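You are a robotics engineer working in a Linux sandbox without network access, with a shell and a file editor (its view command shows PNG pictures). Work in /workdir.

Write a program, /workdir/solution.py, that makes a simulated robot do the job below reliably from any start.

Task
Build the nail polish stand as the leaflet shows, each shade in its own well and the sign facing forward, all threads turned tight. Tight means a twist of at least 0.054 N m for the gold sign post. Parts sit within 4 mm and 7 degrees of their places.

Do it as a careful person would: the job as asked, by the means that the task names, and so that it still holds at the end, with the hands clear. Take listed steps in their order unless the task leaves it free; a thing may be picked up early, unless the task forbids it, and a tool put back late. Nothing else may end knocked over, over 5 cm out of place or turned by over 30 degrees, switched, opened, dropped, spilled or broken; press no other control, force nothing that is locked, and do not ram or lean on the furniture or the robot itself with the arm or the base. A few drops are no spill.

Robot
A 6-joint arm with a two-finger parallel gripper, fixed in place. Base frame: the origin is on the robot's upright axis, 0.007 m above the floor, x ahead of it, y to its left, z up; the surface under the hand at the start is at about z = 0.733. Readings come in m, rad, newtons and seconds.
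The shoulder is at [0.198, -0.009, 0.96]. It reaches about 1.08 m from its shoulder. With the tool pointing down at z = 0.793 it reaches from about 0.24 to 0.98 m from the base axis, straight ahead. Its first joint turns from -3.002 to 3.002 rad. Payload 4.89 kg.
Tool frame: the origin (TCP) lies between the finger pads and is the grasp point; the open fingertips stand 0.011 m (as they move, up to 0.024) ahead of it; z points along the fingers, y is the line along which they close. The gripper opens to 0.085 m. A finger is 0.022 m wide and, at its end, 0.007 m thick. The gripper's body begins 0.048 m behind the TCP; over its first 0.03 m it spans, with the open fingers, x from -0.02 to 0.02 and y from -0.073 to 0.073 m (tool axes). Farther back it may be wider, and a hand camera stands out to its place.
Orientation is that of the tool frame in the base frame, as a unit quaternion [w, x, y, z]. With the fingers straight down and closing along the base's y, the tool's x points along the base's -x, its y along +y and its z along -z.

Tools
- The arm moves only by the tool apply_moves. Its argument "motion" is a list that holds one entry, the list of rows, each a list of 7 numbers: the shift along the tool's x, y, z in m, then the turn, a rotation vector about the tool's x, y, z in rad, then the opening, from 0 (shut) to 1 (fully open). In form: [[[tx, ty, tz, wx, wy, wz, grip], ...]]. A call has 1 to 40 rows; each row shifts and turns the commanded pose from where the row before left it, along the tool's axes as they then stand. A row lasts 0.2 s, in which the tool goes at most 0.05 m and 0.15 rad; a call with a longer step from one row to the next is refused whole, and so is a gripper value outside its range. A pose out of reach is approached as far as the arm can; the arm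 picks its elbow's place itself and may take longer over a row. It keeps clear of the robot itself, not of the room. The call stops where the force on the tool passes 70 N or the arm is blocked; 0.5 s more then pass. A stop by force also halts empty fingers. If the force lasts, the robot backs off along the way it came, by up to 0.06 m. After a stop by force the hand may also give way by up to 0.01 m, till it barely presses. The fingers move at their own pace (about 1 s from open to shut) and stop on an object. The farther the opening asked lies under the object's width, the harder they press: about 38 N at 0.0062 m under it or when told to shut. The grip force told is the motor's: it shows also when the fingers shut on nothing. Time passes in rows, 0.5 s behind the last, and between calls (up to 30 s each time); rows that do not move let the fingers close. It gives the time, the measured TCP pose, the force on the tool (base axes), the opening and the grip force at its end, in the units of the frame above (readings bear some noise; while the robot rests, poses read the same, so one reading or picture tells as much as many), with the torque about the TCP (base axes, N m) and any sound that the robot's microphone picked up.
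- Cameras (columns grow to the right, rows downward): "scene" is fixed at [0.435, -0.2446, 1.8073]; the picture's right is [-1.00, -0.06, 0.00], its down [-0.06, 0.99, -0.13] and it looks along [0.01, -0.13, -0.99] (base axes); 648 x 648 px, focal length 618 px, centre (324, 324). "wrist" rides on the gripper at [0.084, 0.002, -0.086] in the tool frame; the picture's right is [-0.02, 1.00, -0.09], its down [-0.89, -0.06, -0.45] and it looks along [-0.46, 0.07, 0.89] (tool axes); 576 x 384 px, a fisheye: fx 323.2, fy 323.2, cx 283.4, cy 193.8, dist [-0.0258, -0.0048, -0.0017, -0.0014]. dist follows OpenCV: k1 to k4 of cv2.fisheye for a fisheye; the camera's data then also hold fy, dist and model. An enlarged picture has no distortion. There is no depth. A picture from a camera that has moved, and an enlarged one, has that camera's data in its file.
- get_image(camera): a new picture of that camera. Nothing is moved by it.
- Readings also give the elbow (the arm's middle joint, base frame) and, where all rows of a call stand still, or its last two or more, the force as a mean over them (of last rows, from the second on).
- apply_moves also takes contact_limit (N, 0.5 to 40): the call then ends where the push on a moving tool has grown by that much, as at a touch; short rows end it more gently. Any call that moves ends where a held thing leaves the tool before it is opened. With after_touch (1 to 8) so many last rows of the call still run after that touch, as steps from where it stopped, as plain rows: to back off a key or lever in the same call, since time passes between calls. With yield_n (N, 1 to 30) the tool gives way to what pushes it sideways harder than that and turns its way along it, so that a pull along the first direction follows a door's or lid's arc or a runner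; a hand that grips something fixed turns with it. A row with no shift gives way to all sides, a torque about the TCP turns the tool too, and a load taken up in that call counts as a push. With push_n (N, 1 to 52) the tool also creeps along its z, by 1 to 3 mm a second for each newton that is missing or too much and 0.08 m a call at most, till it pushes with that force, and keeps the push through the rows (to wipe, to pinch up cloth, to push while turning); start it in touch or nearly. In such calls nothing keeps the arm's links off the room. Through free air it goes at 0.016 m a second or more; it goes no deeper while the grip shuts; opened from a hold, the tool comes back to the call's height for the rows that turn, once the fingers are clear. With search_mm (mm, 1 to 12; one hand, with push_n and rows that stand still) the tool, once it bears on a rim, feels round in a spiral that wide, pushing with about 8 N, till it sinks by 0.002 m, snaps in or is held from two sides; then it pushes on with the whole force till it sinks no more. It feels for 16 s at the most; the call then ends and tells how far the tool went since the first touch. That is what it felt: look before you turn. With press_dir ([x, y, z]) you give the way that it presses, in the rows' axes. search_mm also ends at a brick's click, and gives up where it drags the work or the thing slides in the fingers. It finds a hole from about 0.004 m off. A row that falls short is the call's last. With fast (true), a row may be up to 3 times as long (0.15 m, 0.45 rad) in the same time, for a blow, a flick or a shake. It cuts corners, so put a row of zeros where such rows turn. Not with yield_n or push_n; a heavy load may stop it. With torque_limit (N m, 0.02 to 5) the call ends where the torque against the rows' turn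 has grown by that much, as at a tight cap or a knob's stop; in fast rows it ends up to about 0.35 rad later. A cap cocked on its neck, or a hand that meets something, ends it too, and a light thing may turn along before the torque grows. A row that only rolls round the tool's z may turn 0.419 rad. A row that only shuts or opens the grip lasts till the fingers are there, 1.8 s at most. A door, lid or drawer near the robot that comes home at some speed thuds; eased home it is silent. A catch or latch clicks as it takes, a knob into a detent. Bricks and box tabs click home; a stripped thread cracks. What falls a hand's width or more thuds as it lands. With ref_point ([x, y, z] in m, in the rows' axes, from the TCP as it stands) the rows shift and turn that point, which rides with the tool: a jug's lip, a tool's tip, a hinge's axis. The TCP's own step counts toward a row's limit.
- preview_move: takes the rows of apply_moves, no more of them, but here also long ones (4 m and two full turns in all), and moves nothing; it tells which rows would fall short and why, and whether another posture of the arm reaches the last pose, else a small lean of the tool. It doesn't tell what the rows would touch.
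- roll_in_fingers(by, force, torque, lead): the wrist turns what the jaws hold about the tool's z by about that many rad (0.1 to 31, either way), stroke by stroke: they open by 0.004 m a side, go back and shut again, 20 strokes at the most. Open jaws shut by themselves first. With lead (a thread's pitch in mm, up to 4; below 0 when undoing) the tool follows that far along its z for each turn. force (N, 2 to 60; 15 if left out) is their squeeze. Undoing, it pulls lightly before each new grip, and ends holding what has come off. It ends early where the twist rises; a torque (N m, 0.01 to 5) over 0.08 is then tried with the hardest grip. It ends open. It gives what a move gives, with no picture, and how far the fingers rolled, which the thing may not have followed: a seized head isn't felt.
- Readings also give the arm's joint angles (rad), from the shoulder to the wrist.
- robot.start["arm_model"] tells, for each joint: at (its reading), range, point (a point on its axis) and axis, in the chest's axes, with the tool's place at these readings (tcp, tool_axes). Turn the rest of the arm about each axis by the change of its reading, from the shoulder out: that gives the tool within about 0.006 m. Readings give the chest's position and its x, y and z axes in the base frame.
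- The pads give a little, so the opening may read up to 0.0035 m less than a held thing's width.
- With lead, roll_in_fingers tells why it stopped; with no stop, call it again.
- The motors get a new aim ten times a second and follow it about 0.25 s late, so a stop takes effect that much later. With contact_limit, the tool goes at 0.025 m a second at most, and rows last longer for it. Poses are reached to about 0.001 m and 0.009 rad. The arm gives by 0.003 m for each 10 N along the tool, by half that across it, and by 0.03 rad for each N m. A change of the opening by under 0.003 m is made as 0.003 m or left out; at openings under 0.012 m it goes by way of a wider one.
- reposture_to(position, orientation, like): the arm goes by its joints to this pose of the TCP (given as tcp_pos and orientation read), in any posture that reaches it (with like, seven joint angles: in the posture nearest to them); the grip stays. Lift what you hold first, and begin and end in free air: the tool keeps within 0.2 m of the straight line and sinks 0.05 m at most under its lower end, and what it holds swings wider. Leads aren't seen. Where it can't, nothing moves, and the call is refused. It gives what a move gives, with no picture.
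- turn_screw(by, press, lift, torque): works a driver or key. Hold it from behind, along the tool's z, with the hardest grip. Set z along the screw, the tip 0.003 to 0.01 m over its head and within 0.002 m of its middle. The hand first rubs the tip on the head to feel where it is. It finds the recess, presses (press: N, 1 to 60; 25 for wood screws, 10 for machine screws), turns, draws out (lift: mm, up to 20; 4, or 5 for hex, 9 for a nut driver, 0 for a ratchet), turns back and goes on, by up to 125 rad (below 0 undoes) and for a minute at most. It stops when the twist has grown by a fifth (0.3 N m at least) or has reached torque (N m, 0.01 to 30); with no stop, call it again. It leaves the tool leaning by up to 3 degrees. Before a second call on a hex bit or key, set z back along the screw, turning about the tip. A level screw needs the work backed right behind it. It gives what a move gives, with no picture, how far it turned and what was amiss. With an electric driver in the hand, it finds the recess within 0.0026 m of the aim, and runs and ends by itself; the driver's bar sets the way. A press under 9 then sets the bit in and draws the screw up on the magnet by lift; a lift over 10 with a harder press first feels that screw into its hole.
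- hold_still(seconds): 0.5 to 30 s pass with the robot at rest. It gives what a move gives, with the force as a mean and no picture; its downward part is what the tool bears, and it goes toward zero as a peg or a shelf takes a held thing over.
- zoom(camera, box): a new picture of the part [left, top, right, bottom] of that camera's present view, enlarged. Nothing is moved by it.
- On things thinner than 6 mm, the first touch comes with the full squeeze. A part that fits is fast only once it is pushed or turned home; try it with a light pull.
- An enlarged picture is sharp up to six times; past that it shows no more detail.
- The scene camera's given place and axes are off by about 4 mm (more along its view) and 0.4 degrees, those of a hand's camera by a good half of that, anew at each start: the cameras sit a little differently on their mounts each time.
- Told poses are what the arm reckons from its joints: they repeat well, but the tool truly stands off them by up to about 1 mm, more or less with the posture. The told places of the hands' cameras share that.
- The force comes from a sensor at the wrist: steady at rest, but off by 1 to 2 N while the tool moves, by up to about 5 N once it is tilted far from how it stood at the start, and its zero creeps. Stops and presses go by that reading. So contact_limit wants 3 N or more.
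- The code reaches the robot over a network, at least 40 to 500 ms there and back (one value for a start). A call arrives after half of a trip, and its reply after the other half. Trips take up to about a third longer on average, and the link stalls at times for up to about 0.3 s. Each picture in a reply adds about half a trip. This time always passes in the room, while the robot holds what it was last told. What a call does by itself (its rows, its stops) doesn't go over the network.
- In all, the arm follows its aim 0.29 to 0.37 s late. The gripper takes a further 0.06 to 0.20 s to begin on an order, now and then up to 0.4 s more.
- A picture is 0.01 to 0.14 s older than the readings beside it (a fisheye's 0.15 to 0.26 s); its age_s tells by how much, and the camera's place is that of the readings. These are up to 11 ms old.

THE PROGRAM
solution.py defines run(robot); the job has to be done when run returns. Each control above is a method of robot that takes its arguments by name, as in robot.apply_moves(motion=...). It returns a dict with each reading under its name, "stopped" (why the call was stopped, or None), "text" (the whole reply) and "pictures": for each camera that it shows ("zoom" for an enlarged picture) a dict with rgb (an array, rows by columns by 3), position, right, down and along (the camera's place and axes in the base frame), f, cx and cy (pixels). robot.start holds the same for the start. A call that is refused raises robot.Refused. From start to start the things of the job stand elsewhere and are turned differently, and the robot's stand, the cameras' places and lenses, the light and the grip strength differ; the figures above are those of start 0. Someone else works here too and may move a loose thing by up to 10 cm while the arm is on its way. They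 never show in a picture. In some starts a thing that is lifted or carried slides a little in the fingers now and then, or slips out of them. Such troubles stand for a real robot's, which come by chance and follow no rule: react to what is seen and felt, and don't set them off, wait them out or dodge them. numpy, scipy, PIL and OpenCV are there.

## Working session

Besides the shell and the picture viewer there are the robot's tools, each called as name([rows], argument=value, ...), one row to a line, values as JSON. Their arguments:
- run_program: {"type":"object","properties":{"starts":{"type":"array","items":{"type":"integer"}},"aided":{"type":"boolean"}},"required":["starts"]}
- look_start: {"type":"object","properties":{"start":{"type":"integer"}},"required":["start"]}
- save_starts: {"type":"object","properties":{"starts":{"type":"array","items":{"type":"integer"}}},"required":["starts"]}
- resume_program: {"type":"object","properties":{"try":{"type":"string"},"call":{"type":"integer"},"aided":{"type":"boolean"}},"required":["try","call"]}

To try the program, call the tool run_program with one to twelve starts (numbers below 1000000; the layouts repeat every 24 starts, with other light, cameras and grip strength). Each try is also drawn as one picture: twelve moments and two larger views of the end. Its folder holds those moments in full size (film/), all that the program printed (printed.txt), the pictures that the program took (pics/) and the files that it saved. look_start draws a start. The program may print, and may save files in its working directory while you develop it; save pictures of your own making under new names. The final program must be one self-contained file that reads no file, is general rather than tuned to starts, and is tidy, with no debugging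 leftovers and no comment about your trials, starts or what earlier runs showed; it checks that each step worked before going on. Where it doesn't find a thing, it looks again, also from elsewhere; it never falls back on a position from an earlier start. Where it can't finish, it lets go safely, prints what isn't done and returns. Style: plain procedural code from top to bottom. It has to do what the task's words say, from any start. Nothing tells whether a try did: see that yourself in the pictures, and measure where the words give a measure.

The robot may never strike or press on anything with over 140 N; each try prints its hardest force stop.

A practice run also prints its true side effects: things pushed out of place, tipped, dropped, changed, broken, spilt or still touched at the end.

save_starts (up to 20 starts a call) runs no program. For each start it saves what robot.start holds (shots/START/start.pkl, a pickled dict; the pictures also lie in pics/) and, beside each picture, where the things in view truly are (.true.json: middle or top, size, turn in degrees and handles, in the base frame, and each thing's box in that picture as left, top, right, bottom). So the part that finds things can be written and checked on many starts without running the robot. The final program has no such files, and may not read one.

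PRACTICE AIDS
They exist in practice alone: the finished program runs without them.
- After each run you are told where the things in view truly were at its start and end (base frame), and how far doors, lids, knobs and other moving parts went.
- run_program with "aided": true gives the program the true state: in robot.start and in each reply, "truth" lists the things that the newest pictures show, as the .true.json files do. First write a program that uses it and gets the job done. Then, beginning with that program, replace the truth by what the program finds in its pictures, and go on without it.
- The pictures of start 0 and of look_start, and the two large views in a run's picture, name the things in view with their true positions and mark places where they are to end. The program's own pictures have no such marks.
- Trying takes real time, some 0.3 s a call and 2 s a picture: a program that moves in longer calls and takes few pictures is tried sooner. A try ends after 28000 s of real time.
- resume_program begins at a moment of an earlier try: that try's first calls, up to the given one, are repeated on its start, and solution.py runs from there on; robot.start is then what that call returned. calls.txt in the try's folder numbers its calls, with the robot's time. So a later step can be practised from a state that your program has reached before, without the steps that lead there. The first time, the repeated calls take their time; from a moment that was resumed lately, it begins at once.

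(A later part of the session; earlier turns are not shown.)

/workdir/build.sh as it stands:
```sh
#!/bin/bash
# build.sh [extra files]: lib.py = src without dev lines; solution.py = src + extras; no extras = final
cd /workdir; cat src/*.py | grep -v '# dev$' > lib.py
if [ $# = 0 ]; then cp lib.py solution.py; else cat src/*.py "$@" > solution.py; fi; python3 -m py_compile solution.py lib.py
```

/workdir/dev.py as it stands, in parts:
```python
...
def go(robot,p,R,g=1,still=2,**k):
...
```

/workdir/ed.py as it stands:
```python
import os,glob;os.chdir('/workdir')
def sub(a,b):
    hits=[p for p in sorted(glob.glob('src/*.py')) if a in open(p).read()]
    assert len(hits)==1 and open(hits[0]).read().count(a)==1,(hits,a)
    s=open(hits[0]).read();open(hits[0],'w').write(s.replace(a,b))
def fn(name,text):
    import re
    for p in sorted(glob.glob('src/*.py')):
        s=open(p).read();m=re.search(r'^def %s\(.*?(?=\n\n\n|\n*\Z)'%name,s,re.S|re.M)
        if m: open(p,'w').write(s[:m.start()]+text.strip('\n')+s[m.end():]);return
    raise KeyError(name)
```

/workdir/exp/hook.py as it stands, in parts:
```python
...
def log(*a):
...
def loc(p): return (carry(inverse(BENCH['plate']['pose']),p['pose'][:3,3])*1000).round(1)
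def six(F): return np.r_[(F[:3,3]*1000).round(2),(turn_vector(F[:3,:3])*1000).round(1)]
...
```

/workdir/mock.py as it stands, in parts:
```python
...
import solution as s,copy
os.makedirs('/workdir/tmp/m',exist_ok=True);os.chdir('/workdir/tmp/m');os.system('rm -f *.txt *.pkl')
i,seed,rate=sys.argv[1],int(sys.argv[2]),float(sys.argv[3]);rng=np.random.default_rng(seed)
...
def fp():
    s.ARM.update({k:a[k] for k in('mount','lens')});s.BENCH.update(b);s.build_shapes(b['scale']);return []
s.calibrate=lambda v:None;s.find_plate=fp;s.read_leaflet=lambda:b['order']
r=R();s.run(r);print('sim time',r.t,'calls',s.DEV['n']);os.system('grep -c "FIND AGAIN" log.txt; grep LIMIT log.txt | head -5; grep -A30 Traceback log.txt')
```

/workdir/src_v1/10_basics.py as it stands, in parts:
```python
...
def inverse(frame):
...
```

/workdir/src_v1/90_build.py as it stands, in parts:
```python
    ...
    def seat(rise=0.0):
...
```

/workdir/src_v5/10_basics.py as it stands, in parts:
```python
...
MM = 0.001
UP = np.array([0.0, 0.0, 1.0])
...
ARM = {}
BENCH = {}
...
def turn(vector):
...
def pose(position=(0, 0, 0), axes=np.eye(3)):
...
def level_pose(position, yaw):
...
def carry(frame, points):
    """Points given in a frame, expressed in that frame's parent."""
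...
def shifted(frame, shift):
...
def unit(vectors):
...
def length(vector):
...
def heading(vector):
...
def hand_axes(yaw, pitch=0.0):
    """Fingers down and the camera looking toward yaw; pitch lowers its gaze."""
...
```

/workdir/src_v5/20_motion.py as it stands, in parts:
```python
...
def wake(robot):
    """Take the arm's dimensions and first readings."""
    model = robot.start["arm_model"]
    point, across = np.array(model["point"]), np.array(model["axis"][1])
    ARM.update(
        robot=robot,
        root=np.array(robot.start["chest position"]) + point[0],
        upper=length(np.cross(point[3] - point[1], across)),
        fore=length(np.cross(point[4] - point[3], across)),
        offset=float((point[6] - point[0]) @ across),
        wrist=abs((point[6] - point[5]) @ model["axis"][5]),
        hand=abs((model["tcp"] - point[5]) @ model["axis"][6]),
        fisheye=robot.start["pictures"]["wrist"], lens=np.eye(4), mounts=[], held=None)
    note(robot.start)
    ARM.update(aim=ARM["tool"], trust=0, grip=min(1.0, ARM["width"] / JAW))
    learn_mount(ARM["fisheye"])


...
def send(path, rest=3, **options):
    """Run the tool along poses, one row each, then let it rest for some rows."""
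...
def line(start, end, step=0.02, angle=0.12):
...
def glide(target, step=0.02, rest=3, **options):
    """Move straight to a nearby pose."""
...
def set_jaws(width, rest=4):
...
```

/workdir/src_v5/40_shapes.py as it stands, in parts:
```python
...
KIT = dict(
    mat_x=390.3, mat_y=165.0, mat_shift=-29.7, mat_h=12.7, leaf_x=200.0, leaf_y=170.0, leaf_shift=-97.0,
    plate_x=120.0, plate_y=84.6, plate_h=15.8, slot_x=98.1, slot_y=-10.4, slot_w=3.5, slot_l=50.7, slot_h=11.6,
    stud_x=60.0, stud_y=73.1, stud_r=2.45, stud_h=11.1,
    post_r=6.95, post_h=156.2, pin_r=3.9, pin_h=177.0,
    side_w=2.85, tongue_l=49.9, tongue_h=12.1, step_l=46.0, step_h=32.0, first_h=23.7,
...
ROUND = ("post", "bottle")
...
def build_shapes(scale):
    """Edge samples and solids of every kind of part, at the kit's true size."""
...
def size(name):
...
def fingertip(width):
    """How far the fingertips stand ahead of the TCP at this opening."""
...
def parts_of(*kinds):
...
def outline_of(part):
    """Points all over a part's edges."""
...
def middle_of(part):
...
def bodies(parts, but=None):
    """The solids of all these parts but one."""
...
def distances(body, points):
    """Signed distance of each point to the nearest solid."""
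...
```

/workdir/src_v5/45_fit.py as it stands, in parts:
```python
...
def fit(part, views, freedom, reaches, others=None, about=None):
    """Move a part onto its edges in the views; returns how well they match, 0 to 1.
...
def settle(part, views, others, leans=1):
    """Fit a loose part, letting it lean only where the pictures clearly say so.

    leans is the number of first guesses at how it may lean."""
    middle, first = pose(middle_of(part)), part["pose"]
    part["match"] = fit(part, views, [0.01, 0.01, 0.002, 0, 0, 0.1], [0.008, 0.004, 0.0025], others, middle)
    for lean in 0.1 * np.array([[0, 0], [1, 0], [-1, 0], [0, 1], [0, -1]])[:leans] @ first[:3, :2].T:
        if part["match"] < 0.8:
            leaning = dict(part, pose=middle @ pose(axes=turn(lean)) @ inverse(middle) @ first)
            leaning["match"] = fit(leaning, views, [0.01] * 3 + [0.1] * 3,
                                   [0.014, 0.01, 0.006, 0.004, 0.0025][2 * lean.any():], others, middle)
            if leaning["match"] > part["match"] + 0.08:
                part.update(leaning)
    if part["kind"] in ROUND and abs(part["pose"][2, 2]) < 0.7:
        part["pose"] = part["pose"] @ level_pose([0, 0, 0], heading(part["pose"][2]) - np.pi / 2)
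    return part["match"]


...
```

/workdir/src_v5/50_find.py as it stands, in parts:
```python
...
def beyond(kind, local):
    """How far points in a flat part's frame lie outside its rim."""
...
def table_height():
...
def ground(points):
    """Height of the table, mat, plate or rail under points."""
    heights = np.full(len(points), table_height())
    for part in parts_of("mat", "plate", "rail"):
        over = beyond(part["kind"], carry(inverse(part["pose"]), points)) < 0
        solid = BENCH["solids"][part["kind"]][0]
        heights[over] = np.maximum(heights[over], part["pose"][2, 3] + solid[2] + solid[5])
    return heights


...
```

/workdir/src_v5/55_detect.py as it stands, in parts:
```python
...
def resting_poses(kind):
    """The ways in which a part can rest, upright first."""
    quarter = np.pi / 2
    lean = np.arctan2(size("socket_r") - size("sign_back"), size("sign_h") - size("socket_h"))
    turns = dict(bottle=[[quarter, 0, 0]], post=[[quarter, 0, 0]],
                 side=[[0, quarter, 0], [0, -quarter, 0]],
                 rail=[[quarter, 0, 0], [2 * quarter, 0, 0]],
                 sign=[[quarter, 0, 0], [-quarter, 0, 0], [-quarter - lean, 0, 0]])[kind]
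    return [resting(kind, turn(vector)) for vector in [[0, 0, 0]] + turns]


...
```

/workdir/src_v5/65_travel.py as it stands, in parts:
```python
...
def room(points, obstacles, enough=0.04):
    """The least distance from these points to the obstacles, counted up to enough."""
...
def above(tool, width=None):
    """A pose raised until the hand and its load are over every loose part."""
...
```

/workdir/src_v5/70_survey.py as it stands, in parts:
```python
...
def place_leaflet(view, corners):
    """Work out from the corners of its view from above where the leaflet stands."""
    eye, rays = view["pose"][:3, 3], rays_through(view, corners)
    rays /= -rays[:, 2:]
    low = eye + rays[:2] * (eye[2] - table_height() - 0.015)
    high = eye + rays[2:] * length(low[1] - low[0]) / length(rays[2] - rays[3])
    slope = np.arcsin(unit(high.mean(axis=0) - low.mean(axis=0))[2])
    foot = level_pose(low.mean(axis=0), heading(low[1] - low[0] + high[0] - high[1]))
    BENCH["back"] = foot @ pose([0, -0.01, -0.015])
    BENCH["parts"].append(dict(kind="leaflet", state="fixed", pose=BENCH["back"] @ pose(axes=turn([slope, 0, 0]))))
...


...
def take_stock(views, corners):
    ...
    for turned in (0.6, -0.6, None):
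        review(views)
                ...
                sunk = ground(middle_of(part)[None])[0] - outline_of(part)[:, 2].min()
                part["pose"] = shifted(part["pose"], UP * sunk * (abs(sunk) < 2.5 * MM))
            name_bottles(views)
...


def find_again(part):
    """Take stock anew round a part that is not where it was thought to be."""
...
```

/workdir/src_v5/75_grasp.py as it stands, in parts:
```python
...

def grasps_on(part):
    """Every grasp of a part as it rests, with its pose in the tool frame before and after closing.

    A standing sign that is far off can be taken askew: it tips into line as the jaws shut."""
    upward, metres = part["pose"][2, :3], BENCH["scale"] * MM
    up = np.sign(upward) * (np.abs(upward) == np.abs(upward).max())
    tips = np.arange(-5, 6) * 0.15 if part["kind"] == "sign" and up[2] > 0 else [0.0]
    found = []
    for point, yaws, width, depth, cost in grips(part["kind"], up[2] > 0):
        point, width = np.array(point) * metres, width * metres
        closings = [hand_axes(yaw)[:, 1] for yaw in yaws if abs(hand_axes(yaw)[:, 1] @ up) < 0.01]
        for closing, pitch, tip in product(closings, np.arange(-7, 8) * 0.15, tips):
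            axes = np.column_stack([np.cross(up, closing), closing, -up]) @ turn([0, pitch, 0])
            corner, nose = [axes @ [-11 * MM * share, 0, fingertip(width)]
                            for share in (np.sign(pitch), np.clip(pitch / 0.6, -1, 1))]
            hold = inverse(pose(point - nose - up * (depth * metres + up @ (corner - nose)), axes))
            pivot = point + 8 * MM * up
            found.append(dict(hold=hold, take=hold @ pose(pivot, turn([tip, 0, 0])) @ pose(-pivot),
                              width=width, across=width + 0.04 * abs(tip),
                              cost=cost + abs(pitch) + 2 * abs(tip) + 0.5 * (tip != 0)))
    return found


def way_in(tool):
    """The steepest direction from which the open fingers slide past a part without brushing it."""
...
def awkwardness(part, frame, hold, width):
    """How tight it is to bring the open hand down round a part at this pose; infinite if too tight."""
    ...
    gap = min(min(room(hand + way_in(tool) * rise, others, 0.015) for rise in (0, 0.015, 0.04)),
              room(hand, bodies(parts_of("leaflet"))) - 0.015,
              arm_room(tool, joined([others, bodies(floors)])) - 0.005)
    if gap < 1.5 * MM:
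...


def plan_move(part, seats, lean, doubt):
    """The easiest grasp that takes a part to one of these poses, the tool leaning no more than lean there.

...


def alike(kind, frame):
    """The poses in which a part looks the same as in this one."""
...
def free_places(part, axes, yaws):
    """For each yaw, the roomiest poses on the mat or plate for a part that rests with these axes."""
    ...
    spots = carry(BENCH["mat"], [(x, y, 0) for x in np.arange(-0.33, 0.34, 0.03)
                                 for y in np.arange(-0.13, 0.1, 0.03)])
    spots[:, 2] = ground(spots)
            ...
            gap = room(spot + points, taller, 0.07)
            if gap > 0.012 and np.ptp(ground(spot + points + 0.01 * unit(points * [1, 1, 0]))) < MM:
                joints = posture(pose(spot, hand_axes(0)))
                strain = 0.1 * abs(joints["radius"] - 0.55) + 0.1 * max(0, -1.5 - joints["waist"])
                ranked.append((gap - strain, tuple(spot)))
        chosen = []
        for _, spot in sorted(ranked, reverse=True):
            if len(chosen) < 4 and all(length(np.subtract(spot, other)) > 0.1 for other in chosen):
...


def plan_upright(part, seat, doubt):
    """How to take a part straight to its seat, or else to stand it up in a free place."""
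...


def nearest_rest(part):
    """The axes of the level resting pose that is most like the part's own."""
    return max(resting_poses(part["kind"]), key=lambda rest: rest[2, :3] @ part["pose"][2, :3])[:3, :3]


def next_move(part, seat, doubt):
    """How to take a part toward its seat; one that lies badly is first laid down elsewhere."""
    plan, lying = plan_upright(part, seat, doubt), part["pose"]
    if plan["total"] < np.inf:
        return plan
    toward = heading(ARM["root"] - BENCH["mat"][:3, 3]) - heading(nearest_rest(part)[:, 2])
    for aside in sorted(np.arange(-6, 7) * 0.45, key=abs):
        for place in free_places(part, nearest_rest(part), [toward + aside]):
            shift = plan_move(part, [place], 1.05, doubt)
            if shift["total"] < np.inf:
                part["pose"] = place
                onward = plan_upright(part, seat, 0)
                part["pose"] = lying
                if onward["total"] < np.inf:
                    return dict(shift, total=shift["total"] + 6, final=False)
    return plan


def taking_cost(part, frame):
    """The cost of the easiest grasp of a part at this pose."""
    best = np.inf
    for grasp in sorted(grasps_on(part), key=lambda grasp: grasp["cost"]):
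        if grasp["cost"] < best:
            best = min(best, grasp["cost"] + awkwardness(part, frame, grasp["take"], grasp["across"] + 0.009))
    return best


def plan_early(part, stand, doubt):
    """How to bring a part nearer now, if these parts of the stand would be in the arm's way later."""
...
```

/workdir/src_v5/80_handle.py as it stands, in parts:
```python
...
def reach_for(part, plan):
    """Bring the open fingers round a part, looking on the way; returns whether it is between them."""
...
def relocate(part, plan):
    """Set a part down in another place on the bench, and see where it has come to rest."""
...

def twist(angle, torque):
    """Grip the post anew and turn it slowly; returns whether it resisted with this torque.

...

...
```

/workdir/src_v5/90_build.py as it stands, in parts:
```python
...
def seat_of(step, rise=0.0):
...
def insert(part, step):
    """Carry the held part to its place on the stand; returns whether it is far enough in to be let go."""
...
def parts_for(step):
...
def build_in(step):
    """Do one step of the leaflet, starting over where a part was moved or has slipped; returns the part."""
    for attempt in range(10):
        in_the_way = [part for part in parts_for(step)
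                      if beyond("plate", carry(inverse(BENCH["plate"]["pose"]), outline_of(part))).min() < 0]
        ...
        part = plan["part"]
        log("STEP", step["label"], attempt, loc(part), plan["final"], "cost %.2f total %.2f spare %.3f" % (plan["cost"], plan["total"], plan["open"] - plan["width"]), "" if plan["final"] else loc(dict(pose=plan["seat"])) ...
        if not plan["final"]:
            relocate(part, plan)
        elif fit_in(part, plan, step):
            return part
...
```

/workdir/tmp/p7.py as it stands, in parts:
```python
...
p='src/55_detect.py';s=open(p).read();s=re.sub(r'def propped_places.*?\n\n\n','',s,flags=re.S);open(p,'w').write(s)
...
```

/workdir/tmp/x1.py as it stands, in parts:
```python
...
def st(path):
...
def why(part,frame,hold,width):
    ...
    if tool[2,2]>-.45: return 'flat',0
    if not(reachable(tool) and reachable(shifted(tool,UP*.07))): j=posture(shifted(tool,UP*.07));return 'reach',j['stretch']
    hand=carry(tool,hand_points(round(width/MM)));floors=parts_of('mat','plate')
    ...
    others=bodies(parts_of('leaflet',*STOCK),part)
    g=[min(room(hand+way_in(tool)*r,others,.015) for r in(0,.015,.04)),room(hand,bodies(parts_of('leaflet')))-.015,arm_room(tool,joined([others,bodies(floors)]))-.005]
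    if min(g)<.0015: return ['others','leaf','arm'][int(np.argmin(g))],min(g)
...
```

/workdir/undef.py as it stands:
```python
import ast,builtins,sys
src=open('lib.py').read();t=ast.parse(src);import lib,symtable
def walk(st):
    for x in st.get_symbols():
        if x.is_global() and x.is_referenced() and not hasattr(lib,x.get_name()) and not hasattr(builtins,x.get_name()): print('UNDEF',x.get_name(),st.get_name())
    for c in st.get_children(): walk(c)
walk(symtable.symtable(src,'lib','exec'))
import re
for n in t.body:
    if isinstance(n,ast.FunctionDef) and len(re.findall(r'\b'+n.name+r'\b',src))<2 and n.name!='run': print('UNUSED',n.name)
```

```bash
cd /workdir && cat > tmp/p30.py <<'E'
from ed import *
sub("leaf_x=200.0, leaf_y=170.0, leaf_shift=-97.0","leaf_x=222.0, leaf_y=170.0, leaf_shift=-102.0")
sub('''    """Work out from the corners of its view from above where the leaflet stands."""''',
    '''    """Work out from the corners of its view from above where the leaflet stands.

    It is taken to be a little steeper than it is, so that the hand keeps well off its upper part."""''')
sub("    slope = np.arcsin(unit(high.mean(axis=0) - low.mean(axis=0))[2])\n","    slope = np.arcsin(unit(high.mean(axis=0) - low.mean(axis=0))[2]) + 0.06\n")
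sub("foot @ pose([0, -0.01, -0.015])","foot @ pose([0, -0.0075, -0.015])")
sub('''              room(hand, bodies(parts_of("leaflet"))) - 0.015,\n''','')
sub('''    middle, first = pose(middle_of(part)), part["pose"]
    part["match"] = fit(''','''    part["pose"] = shifted(part["pose"], UP * max(0, table_height() - outline_of(part)[:, 2].min()))
    middle, first = pose(middle_of(part)), part["pose"]
    part["match"] = fit(''')
sub('''    if part["kind"] in ROUND and abs(part["pose"][2, 2]) < 0.7:''','''    if part["kind"] in ROUND and part["pose"][2, 2] < 0.75:''')
sub("UP * sunk * (abs(sunk) < 2.5 * MM))","UP * sunk * (-2.5 * MM < sunk < 5 * MM))")
sub('''                 rail=[[quarter, 0, 0], [2 * quarter, 0, 0]],
''','''                 rail=[[quarter, 0, 0], [2 * quarter, 0, 0], [0, quarter, 0], [-quarter, 0, 0], [0, -quarter, 0]],
''')
fn("grips",'''
def grips(kind, up):
    """Where a part can be held from one side: point, closing directions, width, depth of the fingertips, cost."""
    k = KIT
    along_x, along_y, along_z = [(-axis, axis) for axis in np.eye(3)]
    around = [hand_axes(yaw)[:, 1] for yaw in np.arange(24) * np.pi / 12]
    face, board = (k["sign_front"] + k["sign_back"]) / 2, k["sign_back"] - k["sign_front"]
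    sockets, across = (-k["stud_x"], k["stud_x"]), np.cross(up, [1, 0, 0])
    if kind == "rail":
        width, depth = (k["rail_h"], 12 - k["rail_y"]) if abs(up[1]) > 0.9 else (2 * k["rail_y"], 5.8)
        return [((x, 0, k["rail_h"] / 2), (across, -across), width, depth, abs(x) / 50)
                for x in (0, -22, 22, -44, 44, -70, 70)]
    if up[2] > 0.9:
        return dict(
            post=[((0, 0, k["post_h"] - 22), around, 2 * k["post_r"], 8, 0)],
            bottle=[((0, 0, k["neck_h"] + 12), around, 2 * k["cap_r"], 8, 0)],
            side=[((0, y, z), [closing], 2 * k["side_w"], 8, cost + 0.3 * (closing[0] > 0))
                  for y, z, cost in ((8, 46, 0), (2, 58, 0.4), (40, 80, 0.6)) for closing in along_x],
            sign=[((x, face, k["sign_h"] - 24), along_y, board, 8, abs(x) / 50) for x in (0, -25, 25)])[kind]
    if up[2] < -0.9:
        return [((x, 2, 0), along_x, 2 * k["socket_r"], 8, 0) for x in sockets]
    wide, high = np.abs([across, up]) @ [0, board, k["sign_h"]]
    return dict(
        post=[((0, 0, z), along_x, 2 * k["post_r"], 5.2, abs(z - 115) / 60) for z in (115, 140, 90, 55, 15)],
        bottle=[((0, 0, k["neck_h"] + 17), along_x, 2 * k["cap_r"], 9, 0),
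                ((0, 0, k["top_h"] - 9), along_x, 2 * k["cap_r"], 4, 0.8),
                ((0, 0, k["body_h"] - 8), along_x, 2 * k["body_r"], 9, 0.3),
                ((0, 0, k["body_h"] / 2), along_x, 2 * k["body_r"], 9, 0.4)],
        side=[((0, row * k["step_l"], k["first_h"] + (row + 1) * k["step_h"] + 9), along_y, 2 * k["tab_l"], 1.7, cost)
              for row, cost in ((0, 0), (1, 0.3), (-1, 0.8))]
        + [((0, -21, (k["first_h"] + k["step_h"]) / 2), along_z, k["first_h"] + k["step_h"], 1.7, 0.5)],
        sign=[((x, 0, k["socket_h"] - 6), along_x, 2 * k["socket_r"], 5.5, 0) for x in sockets if up[1] > 0]
        + [((x, face, k["sign_h"] / 2), (across, -across), wide, high / 2 - 1, 0.8) for x in (0, -30, 30)])[kind]


def nearest_rest(part):
    """The axes of the level resting pose that is most like the part's own."""
    return max(resting_poses(part["kind"]), key=lambda rest: rest[2, :3] @ part["pose"][2, :3])[:3, :3]


def open_sides(part):
    """The directions, in its own frame, from which the hand comes to a part as it rests."""
    up = nearest_rest(part)[2]
    if part["kind"] == "rail" and abs(up[0]) > 0.9:
        return [UP]
    return [up, -UP] if part["kind"] == "sign" and up[2] < -0.2 else [up]
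''')
sub('''def nearest_rest(part):
    """The axes of the level resting pose that is most like the part's own."""
    return max(resting_poses(part["kind"]), key=lambda rest: rest[2, :3] @ part["pose"][2, :3])[:3, :3]


def next_move''','def next_move')
fn("grasps_on",'''
def grasps_on(part):
    """Every grasp of a part as it rests, with its pose in the tool frame before and after closing.

    A standing sign that is far off can be taken askew: it tips into line as the jaws shut."""
    kind, metres, found = part["kind"], BENCH["scale"] * MM, []
    for up in open_sides(part):
        tips = np.arange(-5, 6) * 0.15 if kind == "sign" and up[2] > 0.9 else [0.0]
        for point, closings, width, depth, cost in grips(kind, up):
            point, width = np.array(point) * metres, width * metres
            for closing, pitch, tip in product(closings, np.arange(-7, 8) * 0.15, tips):
                axes = np.column_stack([np.cross(up, closing), closing, -up]) @ turn([0, pitch, 0])
                corner, nose = [axes @ [-11 * MM * share, 0, fingertip(width)]
                                for share in (np.sign(pitch), np.clip(pitch / 0.6, -1, 1))]
                hold = inverse(pose(point - nose - up * (depth * metres + up @ (corner - nose)), axes))
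                pivot = point + 8 * MM * up
                found.append(dict(hold=hold, take=hold @ pose(pivot, turn([tip, 0, 0])) @ pose(-pivot),
                                  width=width, across=width + 0.04 * abs(tip),
                                  cost=cost + abs(pitch) + 2 * abs(tip) + 0.5 * (tip != 0)))
    return found
''')
fn("plan_upright",'''
def next_axes(part):
    """The axes with which to put down a part that cannot go straight to its seat; upright if one hold will do.

    An overturned rail is first stood on end; one on its edge, and a sign on its back, are tilted till they tip."""
    up = nearest_rest(part)[2]
    if part["kind"] == "rail" and up[2] < -0.9:
        return turn([0, np.pi / 2, 0])
    if part["kind"] == "rail" and abs(up[1]) > 0.9:
        return turn([0.7, 0, 0])
    if part["kind"] == "sign" and up[1] < -0.5:
        return turn([2.65 if up[2] < -0.2 else -1.75, 0, 0])
    return np.eye(3)


def plan_upright(part, seat, doubt):
    """How to take a part straight to its seat, or else to turn it toward upright in a free place."""
    kind = part["kind"]
    stands = kind not in ("post", "side")
    plan = dict(plan_move(part, alike(kind, seat), 0.5 if stands else 1.05, doubt), move="fit")
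    if plan["total"] == np.inf and stands:
        places = free_places(part, next_axes(part), [0] if kind in ROUND else np.arange(12) * np.pi / 6)
        plan = plan_move(part, [each for place in places for each in alike(kind, place)], 0.95, doubt)
        plan = dict(plan, total=plan["total"] + 3, move="relocate")
    return plan


def plan_roll(part):
    """How to roll a lying part that the fingers cannot get round toward the nearest place where they can."""
    best, frame, metres = dict(total=np.inf), part["pose"], BENCH["scale"] * MM
    ways = (way for distance, way in product(np.arange(0.01, 0.07, 0.01), (-1, 1))
            if taking_cost(part, frame @ pose([way * distance, 0, 0])) < np.inf)
    way, radius = next(ways, 0), BENCH["solids"][part["kind"]][0, 3]
    heights = [point[2] * metres for point, _, width, _, _ in grips(part["kind"], [0, 1, 0])
               if way and width * metres > 1.9 * radius]
    for height, ahead, end in product(heights, np.array([-4, 0, 3, 6]) * MM, (-1, 1)):
        take = inverse(pose([way * ahead, radius + 3 * MM + fingertip(0), height],
                            [[end, 0, 0], [0, 0, -1], [0, end, 0]]))
        total = 9 + 200 * ahead + awkwardness(part, frame, take, 0)
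        total += 10 * length(carry(frame, UP * height) - middle_of(part))
        if total < best["total"]:
            best = dict(total=total, move="roll", part=part, take=take, open=0,
                        stroke=way * frame[:3, 0] * (19 * MM - 2 * ahead))
    return best
''')
fn("next_move",'''
def next_move(part, seat, doubt):
    """How to take a part toward its seat; one that lies badly is first laid down elsewhere, or rolled free."""
    plan, lying, rest = plan_upright(part, seat, doubt), part["pose"], nearest_rest(part)
    if plan["total"] < np.inf:
        return plan
    toward = heading(ARM["root"] - BENCH["mat"][:3, 3]) - heading(rest[:, 2])
    for aside in sorted(np.arange(-6, 8) * 0.45, key=abs) if taking_cost(part, lying) < np.inf else []:
        for place in free_places(part, rest, [toward + aside]):
            shift = plan_move(part, [place], 1.05, doubt)
            if shift["total"] < np.inf:
                part["pose"] = place
                onward = plan_upright(part, seat, 0)
                part["pose"] = lying
                if onward["total"] < np.inf:
                    return dict(shift, total=shift["total"] + 6, move="relocate")
    return plan_roll(part) if part["kind"] in ROUND and abs(lying[2, 2]) < 0.2 else plan
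''')
fn("let_go",'''
def rise():
    """Draw the fingers off a part and go up over everything."""
    lifted = shifted(ARM["aim"], way_in(ARM["aim"]) * 0.03)
    send(line(ARM["aim"], lifted, 0.008) + line(lifted, above(lifted)))


def let_go():
    """Open the jaws a little and rise clear."""
    ARM["held"] = None
    set_jaws(max(ARM["span"] + 0.007, ARM["width"] + 0.006 * (ARM["grip"] == 0)))
    rise()
''')
sub('''def twist(angle, torque):''','''def roll_aside(part, plan):
    """Roll a lying part a little way under the tips of the shut fingers, and see where it has come to rest."""
    if reach_for(part, plan):
        glide(shifted(ARM["aim"], -UP * 0.007), 0.001, contact_limit=3)
        log("  bears", ARM["reply"]["wrist_force"], six(inverse(part["pose"] @ inverse(plan["take"])) @ ARM["tool"]))  # dev
        send([ARM["aim"]] * 4 + line(ARM["aim"], shifted(ARM["aim"], plan["stroke"]), 0.002), push_n=4)
        log("  rolled", ARM["reply"]["wrist_force"], six(inverse(part["pose"] @ inverse(plan["take"])) @ ARM["tool"]))  # dev
    rise()
    find_again(part)


def twist(angle, torque):''')
sub('''plan["final"], "cost %.2f total %.2f spare %.3f" % (plan["cost"], plan["total"], plan["open"] - plan["width"]), "" if plan["final"] else loc(dict(pose=plan["seat"])))  # dev
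        if not plan["final"]:
            relocate(part, plan)
''','''plan["move"], "cost %.2f total %.2f spare %.3f" % (plan.get("cost", 0), plan["total"], plan["open"] - plan.get("width", 0)), loc(dict(pose=plan["seat"])) if plan["move"] == "relocate" else "", part["pose"][2, :3].round(2))  # dev
        if plan["move"] == "roll":
            roll_aside(part, plan)
        elif plan["move"] == "relocate":
            relocate(part, plan)
''')
sub("    for attempt in range(10):\n        in_the_way","    for attempt in range(14):\n        in_the_way")
sub("mounts=[], held=None)","mounts=[], held=None, span=0.0)")
E
PYTHONPATH=. python3 tmp/p30.py && ./build.sh exp/hook.py && python3 undef.py; cat sm.py; ls data
```

```text
# sm.py start... : anomalies and statistics of the latest log
import sys,re,glob,numpy as np,collections
for a in sys.argv[1:]:
    d=a if '/' in a else sorted(glob.glob(f'/workdir/runs/*_start{a}'))[-1];L=open(d+'/log.txt').read().split('\n');print('=====',d)
    S=collections.defaultdict(list);kind=lab='';tries=0
    def vec(l): return np.array(re.findall(r'\[([^\]]*)\]',l)[1].split(),float)
    for l in L:
        w=l.split()[2:];show=False
        if not l.startswith('['): 
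            if l.strip(): print(l)
            continue
        if w[0]=='STEP':
            m=re.match(r'.*STEP (.*?) (\d+) \[.*total ([\d.]+)',l);lab=m[1];kind=lab.split()[-1];show=m[2]!='0' or float(m[3])>.8;tries=0
        elif w[0]=='glance':
            i=[k for k,x in enumerate(w) if x.isdigit()][0];q=float(w[i+1]);v=vec(l);S['glance'].append(q);show=q<.66 or np.abs(v[:3]).max()>1.6 or np.abs(v[3:]).max()>25
        elif w[0]=='hold':
            q=float(w[2]);v=vec(l);S['hold'].append(q);show=q<(.58 if kind=='bottle' else .68) or np.abs(v[:3]).max()>1.6 or np.abs(v[3:]).max()>35
        elif w[0]=='stand':
            q=float(w[2]);v=vec(l);S['stand'].append(q);show=q<.7 or np.abs(v[:3]).max()>1.6 or abs(v[5])>20
        elif w[0]=='gaps':
            v=vec(l);tries+=1;show=v.max()>(5.5 if kind=='post' else 2.5) or tries>1
            if not show: S['gap '+kind].append(v.mean())
        elif w[0]=='spot': print('  ',' '.join(w[1:]),end=';' if w[1]!='sign' and not lab else '\n')
        elif w[0]=='twist': S['twist'].append('%.2f%s'%(float(w[2]),'' if w[3]=='True' else 'x'))
        elif w[0]=='SAVE': end=l
        elif w[0]=='roll_in_fingers': S['twist'].append('R'+re.search(r'rolled: ([\d.]+)',l)[1][:4])
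        elif w[0] in('found','named'): show=bool(lab)
        elif w[0]=='apply_moves': l=l[:12]+'|'.join(l.split('|')[3:]).replace('; the commanded pose is now the measured one','');show=True
        elif w[0] not in('miss','pressed','shut','plate','leaflet','below','level') and lab: show=True
        if show: print(re.sub(r' +',' ',l.replace('; the commanded pose is now the measured one',''))[:170],'' if w[0]=='STEP' else '<'+lab)
    print(' '.join(S.pop('twist',[])),'|','; '.join('%s %.2f/%.2f'%(k,np.min(v),np.median(v)) for k,v in S.items()),end)
bench0.pkl
bench1.pkl
bench10.pkl
bench15.pkl
bench16.pkl
bench17.pkl
bench2.pkl
bench20.pkl
bench22.pkl
bench23.pkl
bench4.pkl
bench9.pkl
cal0.pkl
cal1.pkl
cal10.pkl
cal15.pkl
cal16.pkl
cal17.pkl
cal2.pkl
cal20.pkl
cal22.pkl
cal23.pkl
cal4.pkl
cal9.pkl
parts0.pkl
parts1.pkl
parts10.pkl
parts15.pkl
parts16.pkl
parts17.pkl
parts2.pkl
parts20.pkl
parts22.pkl
parts23.pkl
parts4.pkl
parts9.pkl
```

```bash
cd /workdir && export OMP_NUM_THREADS=1 OPENBLAS_NUM_THREADS=1; cat > tmp/y4.py <<'E'
# synthetic feasibility of recoveries: y4.py kind restindex n [edge]
import sys;sys.path.insert(0,'/workdir');sys.path.insert(0,'/workdir/tmp')
from y3 import *
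DS=sorted(glob.glob('runs/02[2367]*'))
def stage(d,kind,rng):
    steps=st(first(d))
    L=parts_of('leaflet')[0];BENCH['back']=BENCH['back']@pose([0,.0025,0]);L['pose']=BENCH['back']@pose(axes=turn([np.arcsin(L['pose'][2,1])+.06,0,0]))
    k=rng.choice([i for i,s in enumerate(steps) if s['name'].endswith(kind)])
    for s in steps[:k]: parts_for(s)[0].update(state='built',pose=seat_of(s))
    return steps[k],parts_for(steps[k])[0]
def fall(p,seat):
    if abs(nearest_rest(dict(p,pose=seat))[2]@seat[2,:3])>.999: return seat
    R=resting_poses(p['kind']);rest=R[0] if p['kind']=='rail' else R[1] if seat[2,1]>0 else R[3]
    c=middle_of(dict(p,pose=seat));c[2]=BENCH['mat'][2,3]-size('plate_h') if beyond('plate',carry(inverse(BENCH['mat']),c))>0 else BENCH['mat'][2,3]
    return level_pose(c,heading(seat[:3,0]))@rest
def chain(p,step):
    out=[]
    for a in range(12):
        pl=next_move(p,seat_of(step),a)
        if pl['total']==np.inf: return out+['FAIL']
        out.append('%s%.1f'%(pl['move'][:3],pl['total']))
        if pl['move']=='fit': return out
        p['pose']=shifted(p['pose'],pl['stroke']/2) if pl['move']=='roll' else fall(p,pl['seat'])
    return out+['LOOP']
def scatter(p,step,ri,rng,edge):
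    kind=p['kind'];home=middle_of(p);others=[q for q in BENCH['parts'] if q is not p];parts=BENCH['parts'];BENCH['parts']=others
    while True:
        s=max(0,rng.uniform(-.5,1));c=home+s*(seat_of(step)[:3,3]-home)+rng.normal(size=3)*(.09 if kind in ROUND else .04)
        l=carry(inverse(BENCH['mat']),c)
        if l[1]<-.19 or l[1]>.27 or abs(l[0])>.48: continue
        c[2]=ground(c[None])[0];p['pose']=level_pose(c,rng.uniform(0,6.3))@resting_poses(kind)[ri]
        def hit(): return distances(bodies(others),outline_of(p)+UP*.001).min()<0
        if hit() or c[2]>BENCH['mat'][2,3]+.001: continue
        if edge:
            w=rng.choice([-1,1]);g=c[2]
            for i in range(150):
                p['pose']=p['pose']@pose([w*.001,0,0])
                if hit(): p['pose']=p['pose']@pose([-w*.001,0,0]);break
            else: continue
            if ground(middle_of(p)[None])[0]!=g: continue
        break
    BENCH['parts']=parts
if __name__=='__main__':
    kind,ri,n=sys.argv[1],int(sys.argv[2]),int(sys.argv[3]);bad=0;T=[];C=collections.Counter()
    for i in range(n):
        rng=np.random.default_rng(i);d=DS[i%len(DS)];step,p=stage(d,kind,rng);scatter(p,step,ri,rng,len(sys.argv)>4)
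        L=inverse(BENCH['mat'])@p['pose'];m=carry(inverse(BENCH['mat']),middle_of(p));t=time.time();r=length(middle_of(p)[:2]-ARM['root'][:2]);c=chain(p,step);T.append(time.time()-t);C[' '.join(x[:3] for x in c)]+=1
        if c[-1][:3]!='fit': bad+=1;print(i,d[-2:],step['label'],(m*1000).round(),'r %.2f'%r,'z',L[:2,2].round(2),c,flush=True)
    print(kind,ri,'bad',bad,'of',n,'cpu mean %.1f max %.1f'%(np.mean(T),max(T)),dict(C))
E
(timeout 560 sh -c 'python3 tmp/y4.py post 1 28; python3 tmp/y4.py post 1 28 e; python3 tmp/y4.py bottle 1 28 e; python3 tmp/y4.py side 1 20' > tmp/o1.txt 2>&1 &  timeout 560 sh -c 'python3 tmp/y4.py rail 1 14; python3 tmp/y4.py rail 2 14; python3 tmp/y4.py sign 3 14; python3 tmp/y4.py sign 2 6;python3 tmp/y4.py sign 1 14' > tmp/o2.txt 2>&1; wait); cat tmp/o1.txt tmp/o2.txt
```

```text
9 47 left post [464.  -6. -21.] r 0.47 z [0.45 0.89] ['FAIL']
post 1 bad 1 of 28 cpu mean 0.5 max 3.8 {'rel fit': 8, 'fit': 18, 'FAI': 1, 'rol rel fit': 1}
9 47 left post [416.  19. -21.] r 0.48 z [0.45 0.89] ['FAIL']
16 32 right post [422.  47. -21.] r 0.64 z [-0.57 -0.82] ['FAIL']
post 1 bad 2 of 28 cpu mean 0.6 max 3.7 {'rel fit': 11, 'fit': 14, 'FAI': 2, 'rol rel fit': 1}
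18 39 yellow bottle [-35.  64.  12.] r 0.62 z [-0.89 -0.46] ['FAIL']
27 64 white bottle [-379.   10.   -3.] r 1.00 z [0.96 0.27] ['FAIL']
bottle 1 bad 2 of 28 cpu mean 1.6 max 8.0 {'rel rel fit': 16, 'rel fit': 7, 'rol rel rel fit': 1, 'rol rol rel rel fit': 1, 'rol rol rol rol rel rel fit': 1, 'FAI': 2}
side 1 bad 0 of 20 cpu mean 0.2 max 1.1 {'fit': 15, 'rel fit': 5}
8 46 back rail [ 194. -103.    4.] r 0.46 z [-1.    0.05] ['FAIL']
11 31 front rail [ 69. -69.  20.] r 0.61 z [-0.73 -0.68] ['FAIL']
rail 1 bad 2 of 14 cpu mean 1.3 max 5.2 {'rel fit': 9, 'rel rel fit': 3, 'FAI': 2}
0 t1 back rail [246. -24.  -7.] r 0.52 z [-0. -0.] ['rel5.0', 'FAIL']
3 33 back rail [361.  87.  -7.] r 0.56 z [-0.  0.] ['rel3.9', 'FAIL']
4 39 back rail [218. -90.  -7.] r 0.35 z [ 0. -0.] ['rel3.9', 'FAIL']
5 40 back rail [ 261. -171.   -7.] r 0.41 z [-0.  0.] ['rel4.0', 'FAIL']
7 36 back rail [ 194. -140.   -7.] r 0.49 z [-0. -0.] ['rel3.8', 'FAIL']
8 46 back rail [ 194. -103.   -7.] r 0.46 z [-0. -0.] ['rel3.9', 'FAIL']
11 31 front rail [ 254. -179.   -7.] r 0.43 z [-0.  0.] ['rel4.0', 'FAIL']
13 64 back rail [ 271. -112.   -7.] r 0.46 z [0. 0.] ['rel4.0', 'FAIL']
rail 2 bad 8 of 14 cpu mean 1.2 max 2.1 {'rel FAI': 8, 'rel rel rel fit': 3, 'rel rel fit': 3}
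0 t1 sign [-190.  176.  -19.] r 0.93 z [0.31 0.83] ['FAIL']
1 17 sign [ 18. 118.  -8.] r 0.83 z [0.07 0.89] ['FAIL']
5 40 sign [-201.  103.   -8.] r 0.91 z [-0.81  0.36] ['FAIL']
7 36 sign [-221.  118.   -8.] r 0.96 z [0.89 0.03] ['FAIL']
10 30 sign [-153.  195.  -20.] r 0.85 z [-0.13  0.88] ['FAIL']
12 60 sign [-276.  133.   -8.] r 1.01 z [0.76 0.46] ['FAIL']
sign 3 bad 6 of 14 cpu mean 3.8 max 20.2 {'FAI': 6, 'rel rel rel rel fit': 5, 'rel rel rel fit': 2, 'rel rel fit': 1}
3 33 sign [-32. 114.  -6.] r 0.68 z [-0.05 -1.  ] ['FAIL']
5 40 sign [-226.  143.  -18.] r 0.96 z [ 0.02 -1.  ] ['FAIL']
sign 2 bad 2 of 6 cpu mean 2.2 max 3.4 {'rel rel rel rel fit': 3, 'rel rel rel fit': 1, 'FAI': 2}
8 46 sign [11. 56. 10.] r 0.70 z [-1.   -0.03] ['FAIL']
12 60 sign [-276.  133.   -6.] r 1.01 z [-0.85 -0.52] ['FAIL']
sign 1 bad 2 of 14 cpu mean 2.2 max 6.1 {'rel rel fit': 11, 'rel fit': 1, 'FAI': 2}
```

```bash
cd /workdir && export OMP_NUM_THREADS=1 OPENBLAS_NUM_THREADS=1; cat > tmp/p31.py <<'E'
from ed import *
sub('''        over = beyond(part["kind"], carry(inverse(part["pose"]), points)) < 0
''','''        over = (beyond(part["kind"], carry(inverse(part["pose"]), points)) < 0) & (part["pose"][2, 2] > 0.9)
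''')
E
PYTHONPATH=. python3 tmp/p31.py; ./build.sh exp/hook.py; sed -i "s/room(hand,bodies(parts_of('leaflet')))-.015/room(hand,bodies(parts_of('leaflet')))-1e-6/; s/return 'reach',j\['stretch'\]/return 'reach'+('S' if j['stretch']>.99 else 'W' if j['waist']<-1.83 else 'R' if j['radius']<.27 else 'K' if j['skew']>.9 else 'r'),0/" tmp/x1.py; cat > tmp/y5.py <<'E'
import sys;sys.path.insert(0,'/workdir');sys.path.insert(0,'/workdir/tmp')
from y4 import *
for a in sys.argv[1:]:
    kind,ri,i,*e=a.split(',');ri=int(ri);i=int(i)
    rng=np.random.default_rng(i);d=DS[i%len(DS)];step,p=stage(d,kind,rng);scatter(p,step,ri,rng,bool(e));c=chain(p,step)
    C=collections.defaultdict(collections.Counter)
    for g in grasps_on(p):
        w=why(p,p['pose'],g['take'],g['across']+.005);C[round(g['width']*1000)][w[0]]+=1
    print(a,c,p['pose'][2,:3].round(2),{k:dict(v) for k,v in C.items()})
E
python3 tmp/y5.py post,1,9 post,1,16,e bottle,1,27,e rail,1,8 rail,1,11 rail,2,0 rail,2,3 rail,2,4 sign,3,0 sign,3,1 sign,3,5 sign,3,7 sign,3,10 sign,2,3 sign,2,5 sign,1,12
```

```text
post,1,9 ['FAIL'] [0. 1. 0.] {13: {'reachW': 150}}
post,1,16,e ['FAIL'] [0. 1. 0.] {13: {'reachW': 144, 'reachS': 6}}
bottle,1,27,e ['FAIL'] [0. 1. 0.] {14: {'floor': 3, 'arm': 13, 'reachS': 44}, 25: {'floor': 4, 'arm': 8, 'reachS': 48}}
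rail,1,8 ['rel3.1', 'rel3.9', 'fit0.1'] [0. 0. 1.] {39: {'floor': 19, 'others': 26, 'ok': 132, 'reachW': 20, 'self': 10, 'arm': 3}}
rail,1,11 ['FAIL'] [0. 1. 0.] {17: {'reachr': 2, 'arm': 28, 'ok': 155, 'self': 14, 'reachS': 6, 'others': 5}}
rail,2,0 ['rel5.0', 'FAIL'] [1. 0. 0.] {38: {'flat': 154, 'reachS': 56}}
rail,2,3 ['rel3.9', 'FAIL'] [1. 0. 0.] {40: {'flat': 154, 'reachS': 48, 'reachr': 4, 'ok': 1, 'self': 3}}
rail,2,4 ['rel3.9', 'FAIL'] [1. 0. 0.] {37: {'flat': 154, 'reachS': 56}}
sign,3,0 ['FAIL'] [ 0.   -0.89 -0.46] {48: {'reachS': 48, 'arm': 29, 'self': 9, 'floor': 2, 'ok': 2}, 15: {'flat': 28, 'reachr': 2, 'self': 10, 'floor': 9, 'reachS': 10, 'arm': 1}}
sign,3,1 ['FAIL'] [ 0.   -0.89 -0.46] {50: {'reachS': 18, 'floor': 61, 'self': 11}, 15: {'flat': 28, 'self': 16, 'floor': 16}}
sign,3,5 ['FAIL'] [ 0.   -0.89 -0.46] {51: {'self': 10, 'floor': 1, 'arm': 29, 'reachS': 50}, 16: {'flat': 28, 'self': 16, 'floor': 2, 'arm': 13, 'others': 1}}
sign,3,7 ['FAIL'] [ 0.   -0.89 -0.46] {50: {'reachS': 54, 'arm': 13, 'self': 13, 'floor': 10}, 15: {'flat': 28, 'reachS': 32}}
sign,3,10 ['FAIL'] [ 0.   -0.89 -0.46] {49: {'reachS': 26, 'leaf': 42, 'arm': 12, 'self': 8, 'floor': 2}, 15: {'flat': 28, 'self': 16, 'floor': 2, 'arm': 14}}
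sign,2,3 ['FAIL'] [ 0. -1.  0.] {55: {'floor': 26, 'others': 56, 'arm': 4, 'self': 4}}
sign,2,5 ['FAIL'] [ 0. -1.  0.] {54: {'floor': 8, 'arm': 22, 'reachS': 58, 'self': 2}}
sign,1,12 ['FAIL'] [0. 1. 0.] {15: {'reachS': 56, 'arm': 3, 'floor': 1}, 54: {'reachS': 64, 'reachr': 13, 'floor': 4, 'arm': 7, 'self': 2}}
```

```bash
cd /workdir && export OMP_NUM_THREADS=1 OPENBLAS_NUM_THREADS=1; cat > tmp/p32.py <<'E'
from ed import *
sub('''def taking_cost(part, frame):
    """The cost of the easiest grasp of a part at this pose."""
    best = np.inf
    for grasp in sorted(grasps_on(part), key=lambda grasp: grasp["cost"]):
        if grasp["cost"] < best:
            best = min(best, grasp["cost"] + awkwardness(part, frame, grasp["take"], grasp["across"] + 0.009))
    return best


''','')
sub('''def plan_move(part, seats, lean, doubt):''','''def taking_cost(part, frame):
    """The cost of the easiest grasp of a part at this pose."""
    best = np.inf
    for grasp in sorted(grasps_on(dict(part, pose=frame)), key=lambda grasp: grasp["cost"]):
        if grasp["cost"] < best:
            best = min(best, grasp["cost"] + awkwardness(part, frame, grasp["take"], grasp["across"] + 0.005))
    return best


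def plan_move(part, seats, lean, doubt):''')
sub('''        plan = plan_move(part, [each for place in places for each in alike(kind, place)], 0.95, doubt)
''','''        places = [place for place in places if abs(place[2, 0]) < 0.9 or taking_cost(part, place) < 1]
        plan = plan_move(part, [each for place in places for each in alike(kind, place)], 0.95, doubt)
''')
sub('''for y in np.arange(-0.13, 0.1, 0.03)])''','''for y in np.arange(-0.16, 0.11, 0.02)])''')
sub('''            if gap > 0.012 and np.ptp(''','''            if gap > 0.008 and np.ptp(''')
sub('''                strain = 0.1 * abs(joints["radius"] - 0.55) + 0.1 * max(0, -1.5 - joints["waist"])
                ranked.append((gap - strain, tuple(spot)))
''','''                strain = 0.1 * abs(joints["radius"] - 0.55) + 0.1 * max(0, -1.5 - joints["waist"])
                brink = max(0, -0.12 - carry(inverse(BENCH["mat"]), spot)[1])
                ranked.append((gap - strain - brink, tuple(spot)))
''')
E
PYTHONPATH=. python3 tmp/p32.py; ./build.sh exp/hook.py; (timeout 560 sh -c 'python3 tmp/y4.py rail 1 28; python3 tmp/y4.py bottle 1 42; python3 tmp/y4.py side 2 20' > tmp/o1.txt 2>&1 &  timeout 560 sh -c 'python3 tmp/y4.py rail 2 28;python3 tmp/y4.py rail 0 28; python3 tmp/y4.py sign 0 14' > tmp/o2.txt 2>&1; wait); cat tmp/o1.txt tmp/o2.txt
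```

```text
rail 1 bad 0 of 28 cpu mean 0.9 max 1.8 {'rel fit': 26, 'rel rel fit': 2}
11 31 grey bottle [-329.   26.   -3.] r 0.94 z [0.34 0.94] ['FAIL']
18 39 yellow bottle [-32.  59.  12.] r 0.61 z [-0.89 -0.46] ['FAIL']
23 47 white bottle [-230.  262.  -15.] r 0.95 z [0.76 0.65] ['FAIL']
28 t1 purple bottle [54. 14. 12.] r 0.65 z [-0.81 -0.58] ['FAIL']
bottle 1 bad 4 of 42 cpu mean 1.8 max 11.0 {'rel rel fit': 21, 'rel fit': 15, 'FAI': 4, 'rol rol rel rel fit': 1, 'rol rel rel fit': 1}
side 2 bad 0 of 20 cpu mean 0.2 max 0.8 {'fit': 16, 'rel fit': 4}
rail 2 bad 0 of 28 cpu mean 2.8 max 6.0 {'rel rel fit': 26, 'rel rel rel fit': 2}
rail 0 bad 0 of 28 cpu mean 0.1 max 0.3 {'fit': 28}
7 36 sign [-247.  155.   -1.] r 1.00 z [0. 0.] ['FAIL']
9 47 sign [-18.  75.  26.] r 0.67 z [-0.  0.] ['FAIL']
sign 0 bad 2 of 14 cpu mean 3.8 max 41.7 {'fit': 11, 'FAI': 2, 'rel fit': 1}
```

```bash
cd /workdir && export OMP_NUM_THREADS=1 OPENBLAS_NUM_THREADS=1; python3 tmp/y5.py bottle,1,11 bottle,1,23 sign,0,7; sed -i 's/for _ in range(0):/&/' mock.py; python3 - <<'E'
s=open('/workdir/mock.py').read()
s=s.replace("s.build_shapes(b['scale']);return []","s.build_shapes(b['scale'])\n    L=s.parts_of('leaflet')[0]\n    if L['pose'][2,1]<.88: s.BENCH['back']=s.BENCH['back']@s.pose([0,.0025,0]);L['pose']=s.BENCH['back']@s.pose(axes=s.turn([np.arcsin(L['pose'][2,1])+.06,0,0]))\n    return []")
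s=s.replace("os.makedirs('/workdir/tmp/m',exist_ok=True);os.chdir('/workdir/tmp/m')","M='/workdir/tmp/m'+os.environ.get('M','');os.makedirs(M,exist_ok=True);os.chdir(M)")
open('/workdir/mock.py','w').write(s)
E
cat > mockall.sh <<'E'
#!/bin/bash
export OMP_NUM_THREADS=1 OPENBLAS_NUM_THREADS=1
go(){ export M=$1; shift; for i in "$@"; do echo "== $i $(python3 mock.py $i 0 0 | tr '\n' ' ' | cut -c1-200)"; grep STEP tmp/m$M/log.txt | awk '{for(i=1;i<=NF;i++) if($i=="total" && $(i+1)>0.9) print}' | sed 's/  */ /g' | cut -c1-130; done > tmp/o$M.txt 2>&1; }
cd /workdir; go 1 0 1 2 4 9 10 15 16 17 20 22 23 & go 2 27 30 31 32 33 36 39 40 46 47 60 64; wait; cat tmp/o1.txt tmp/o2.txt
E
chmod +x mockall.sh; ./mockall.sh
```

```text
bottle,1,11 ['FAIL'] [0. 1. 0.] {14: {'reachS': 44, 'others': 12, 'self': 2, 'arm': 1, 'floor': 1}, 25: {'reachS': 40, 'others': 15, 'arm': 3, 'floor': 2}}
bottle,1,23 ['FAIL'] [0. 1. 0.] {14: {'reachS': 60}, 24: {'reachS': 60}}
sign,0,7 ['FAIL'] [0. 0. 1.] {5: {'flat': 72, 'floor': 57, 'arm': 171, 'reachS': 674, 'self': 14, 'reachr': 2}}
== 0 0 The stand is built. sim time 848.0271508514468 calls 254 
== 1 0 The stand is built. sim time 927.9398531596609 calls 281 
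[30 94s] STEP early orange bottle 0 [-399.5 13.7 -15.2] cost 0.75 total 1.24 [-175.8 -84.9 -3.1]
[217 756s] STEP orange bottle 0 [-175.8 -84.9 -3.1] relocate cost 0.00 total 6.16 spare 0.016 [187.4 -33.8 -3.1] [0. 1. 0.]
[226 782s] STEP orange bottle 1 [187.4 -33.8 -3.1] relocate cost 1.11 total 4.48 spare 0.016 [210. -60. -15.] [0. 1. 0.]
[265 876s] STEP sign 0 [-209.6 158. -20.1] fit cost 1.10 total 1.26 spare 0.028 [-0.1 -0.17 0.98]
== 2 0 The stand is built. sim time 847.0348858028703 calls 254 
== 4 0 The stand is built. sim time 872.2441196496171 calls 263 
== 9 0 The stand is built. sim time 854.0669841204319 calls 254 
== 10 0 The stand is built. sim time 850.798544629373 calls 254 
== 15 0 The stand is built. sim time 851.9584632317791 calls 254 
[108 490s] STEP back rail 0 [ 244.9 -147.1 -14.8] fit cost 0.89 total 1.49 spare 0.016 [-0. -0. 1.]
== 16 0 The stand is built. sim time 895.1912437040711 calls 264 
[30 98s] STEP early sign 0 [-269.3 114.8 -15.7] cost 1.10 total 1.24 [-241.1 -38.2 -15.7]
== 17 0 The stand is built. sim time 899.0019461527878 calls 274 
[239 799s] STEP sign 0 [-51.4 147. -16.2] relocate cost 0.15 total 6.44 spare 0.016 [257.4 -76.2 -3.7] [0. 1. 0.]
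[249 831s] STEP sign 1 [257.4 -76.2 -3.7] relocate cost 0.76 total 4.03 spare 0.016 [ 270.2 -117.9 -15.5] [0. 1. 0.]
== 20 0 The stand is built. sim time 848.4956526835207 calls 254 
== 22 0 The stand is built. sim time 848.972070253028 calls 255 
== 23 0 The stand is built. sim time 904.7637065986885 calls 274 
[238 799s] STEP sign 0 [ 4.6 171.4 -8.2] relocate cost 0.15 total 6.39 spare 0.016 [-286.7 -60. -3.6] [ 0.05 1. -0.06]
[248 833s] STEP sign 1 [-286.7 -60. -3.6] relocate cost 0.76 total 3.86 spare 0.016 [269.9 -38. -15. ] [0. 1. 0.]
== 27 0 The stand is built. sim time 855.3528160660684 calls 255 
[99 462s] STEP middle rail 0 [ 269.3 -143.5 -15.6] fit cost 1.03 total 2.72 spare 0.005 [0. 0. 1.]
== 30 0 The stand is built. sim time 847.3967643241724 calls 254 
== 31 0 The stand is built. sim time 844.7818243125643 calls 254 
== 32 0 The stand is built. sim time 863.5793345284724 calls 262 
== 33 0 The stand is built. sim time 854.625815555202 calls 254 
== 36 0 The stand is built. sim time 917.1786021692125 calls 272 
[39 130s] STEP early sign 0 [-232. 156.1 -28.2] cost 0.75 total 1.50 [-270.2 -22.1 -15.6]
== 39 0 The stand is built. sim time 852.3464224945002 calls 254 
[108 489s] STEP back rail 0 [ 244.6 -147.2 -14.7] fit cost 0.89 total 1.48 spare 0.016 [ 0. -0. 1.]
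== 40 0 The stand is built. sim time 889.8601420426381 calls 264 
[30 93s] STEP early sign 0 [-269.8 115. -15.7] cost 1.10 total 1.22 [-271.5 -61.5 -15.7]
== 46 0 The stand is built. sim time 846.3729513171911 calls 255 
== 47 0 The stand is built. sim time 903.3329470718463 calls 274 
[238 798s] STEP sign 0 [ 4.9 175. -8.5] relocate cost 0.15 total 6.46 spare 0.016 [-286.7 -60. -3.6] [ 0.05 1. -0.05]
[248 832s] STEP sign 1 [-286.7 -60. -3.6] relocate cost 0.76 total 3.86 spare 0.016 [269.9 -38. -15. ] [0. 1. 0.]
== 60 0 The stand is built. sim time 912.3808981339769 calls 273 
[30 98s] STEP early sign 0 [-231.9 156.5 -28.2] cost 0.75 total 1.33 [-211.6 38.7 -15.6]
[168 654s] STEP green bottle 0 [-353.9 58.6 -15.6] relocate cost 0.60 total 3.79 spare 0.016 [210. -60. -15.6] [-0. -0. 1.]
== 64 0 The stand is built. sim time 894.2091795154336 calls 264 
[30 97s] STEP early sign 0 [-269.9 115. -15.7] cost 1.10 total 1.25 [-271.5 -61.5 -15.7]
```

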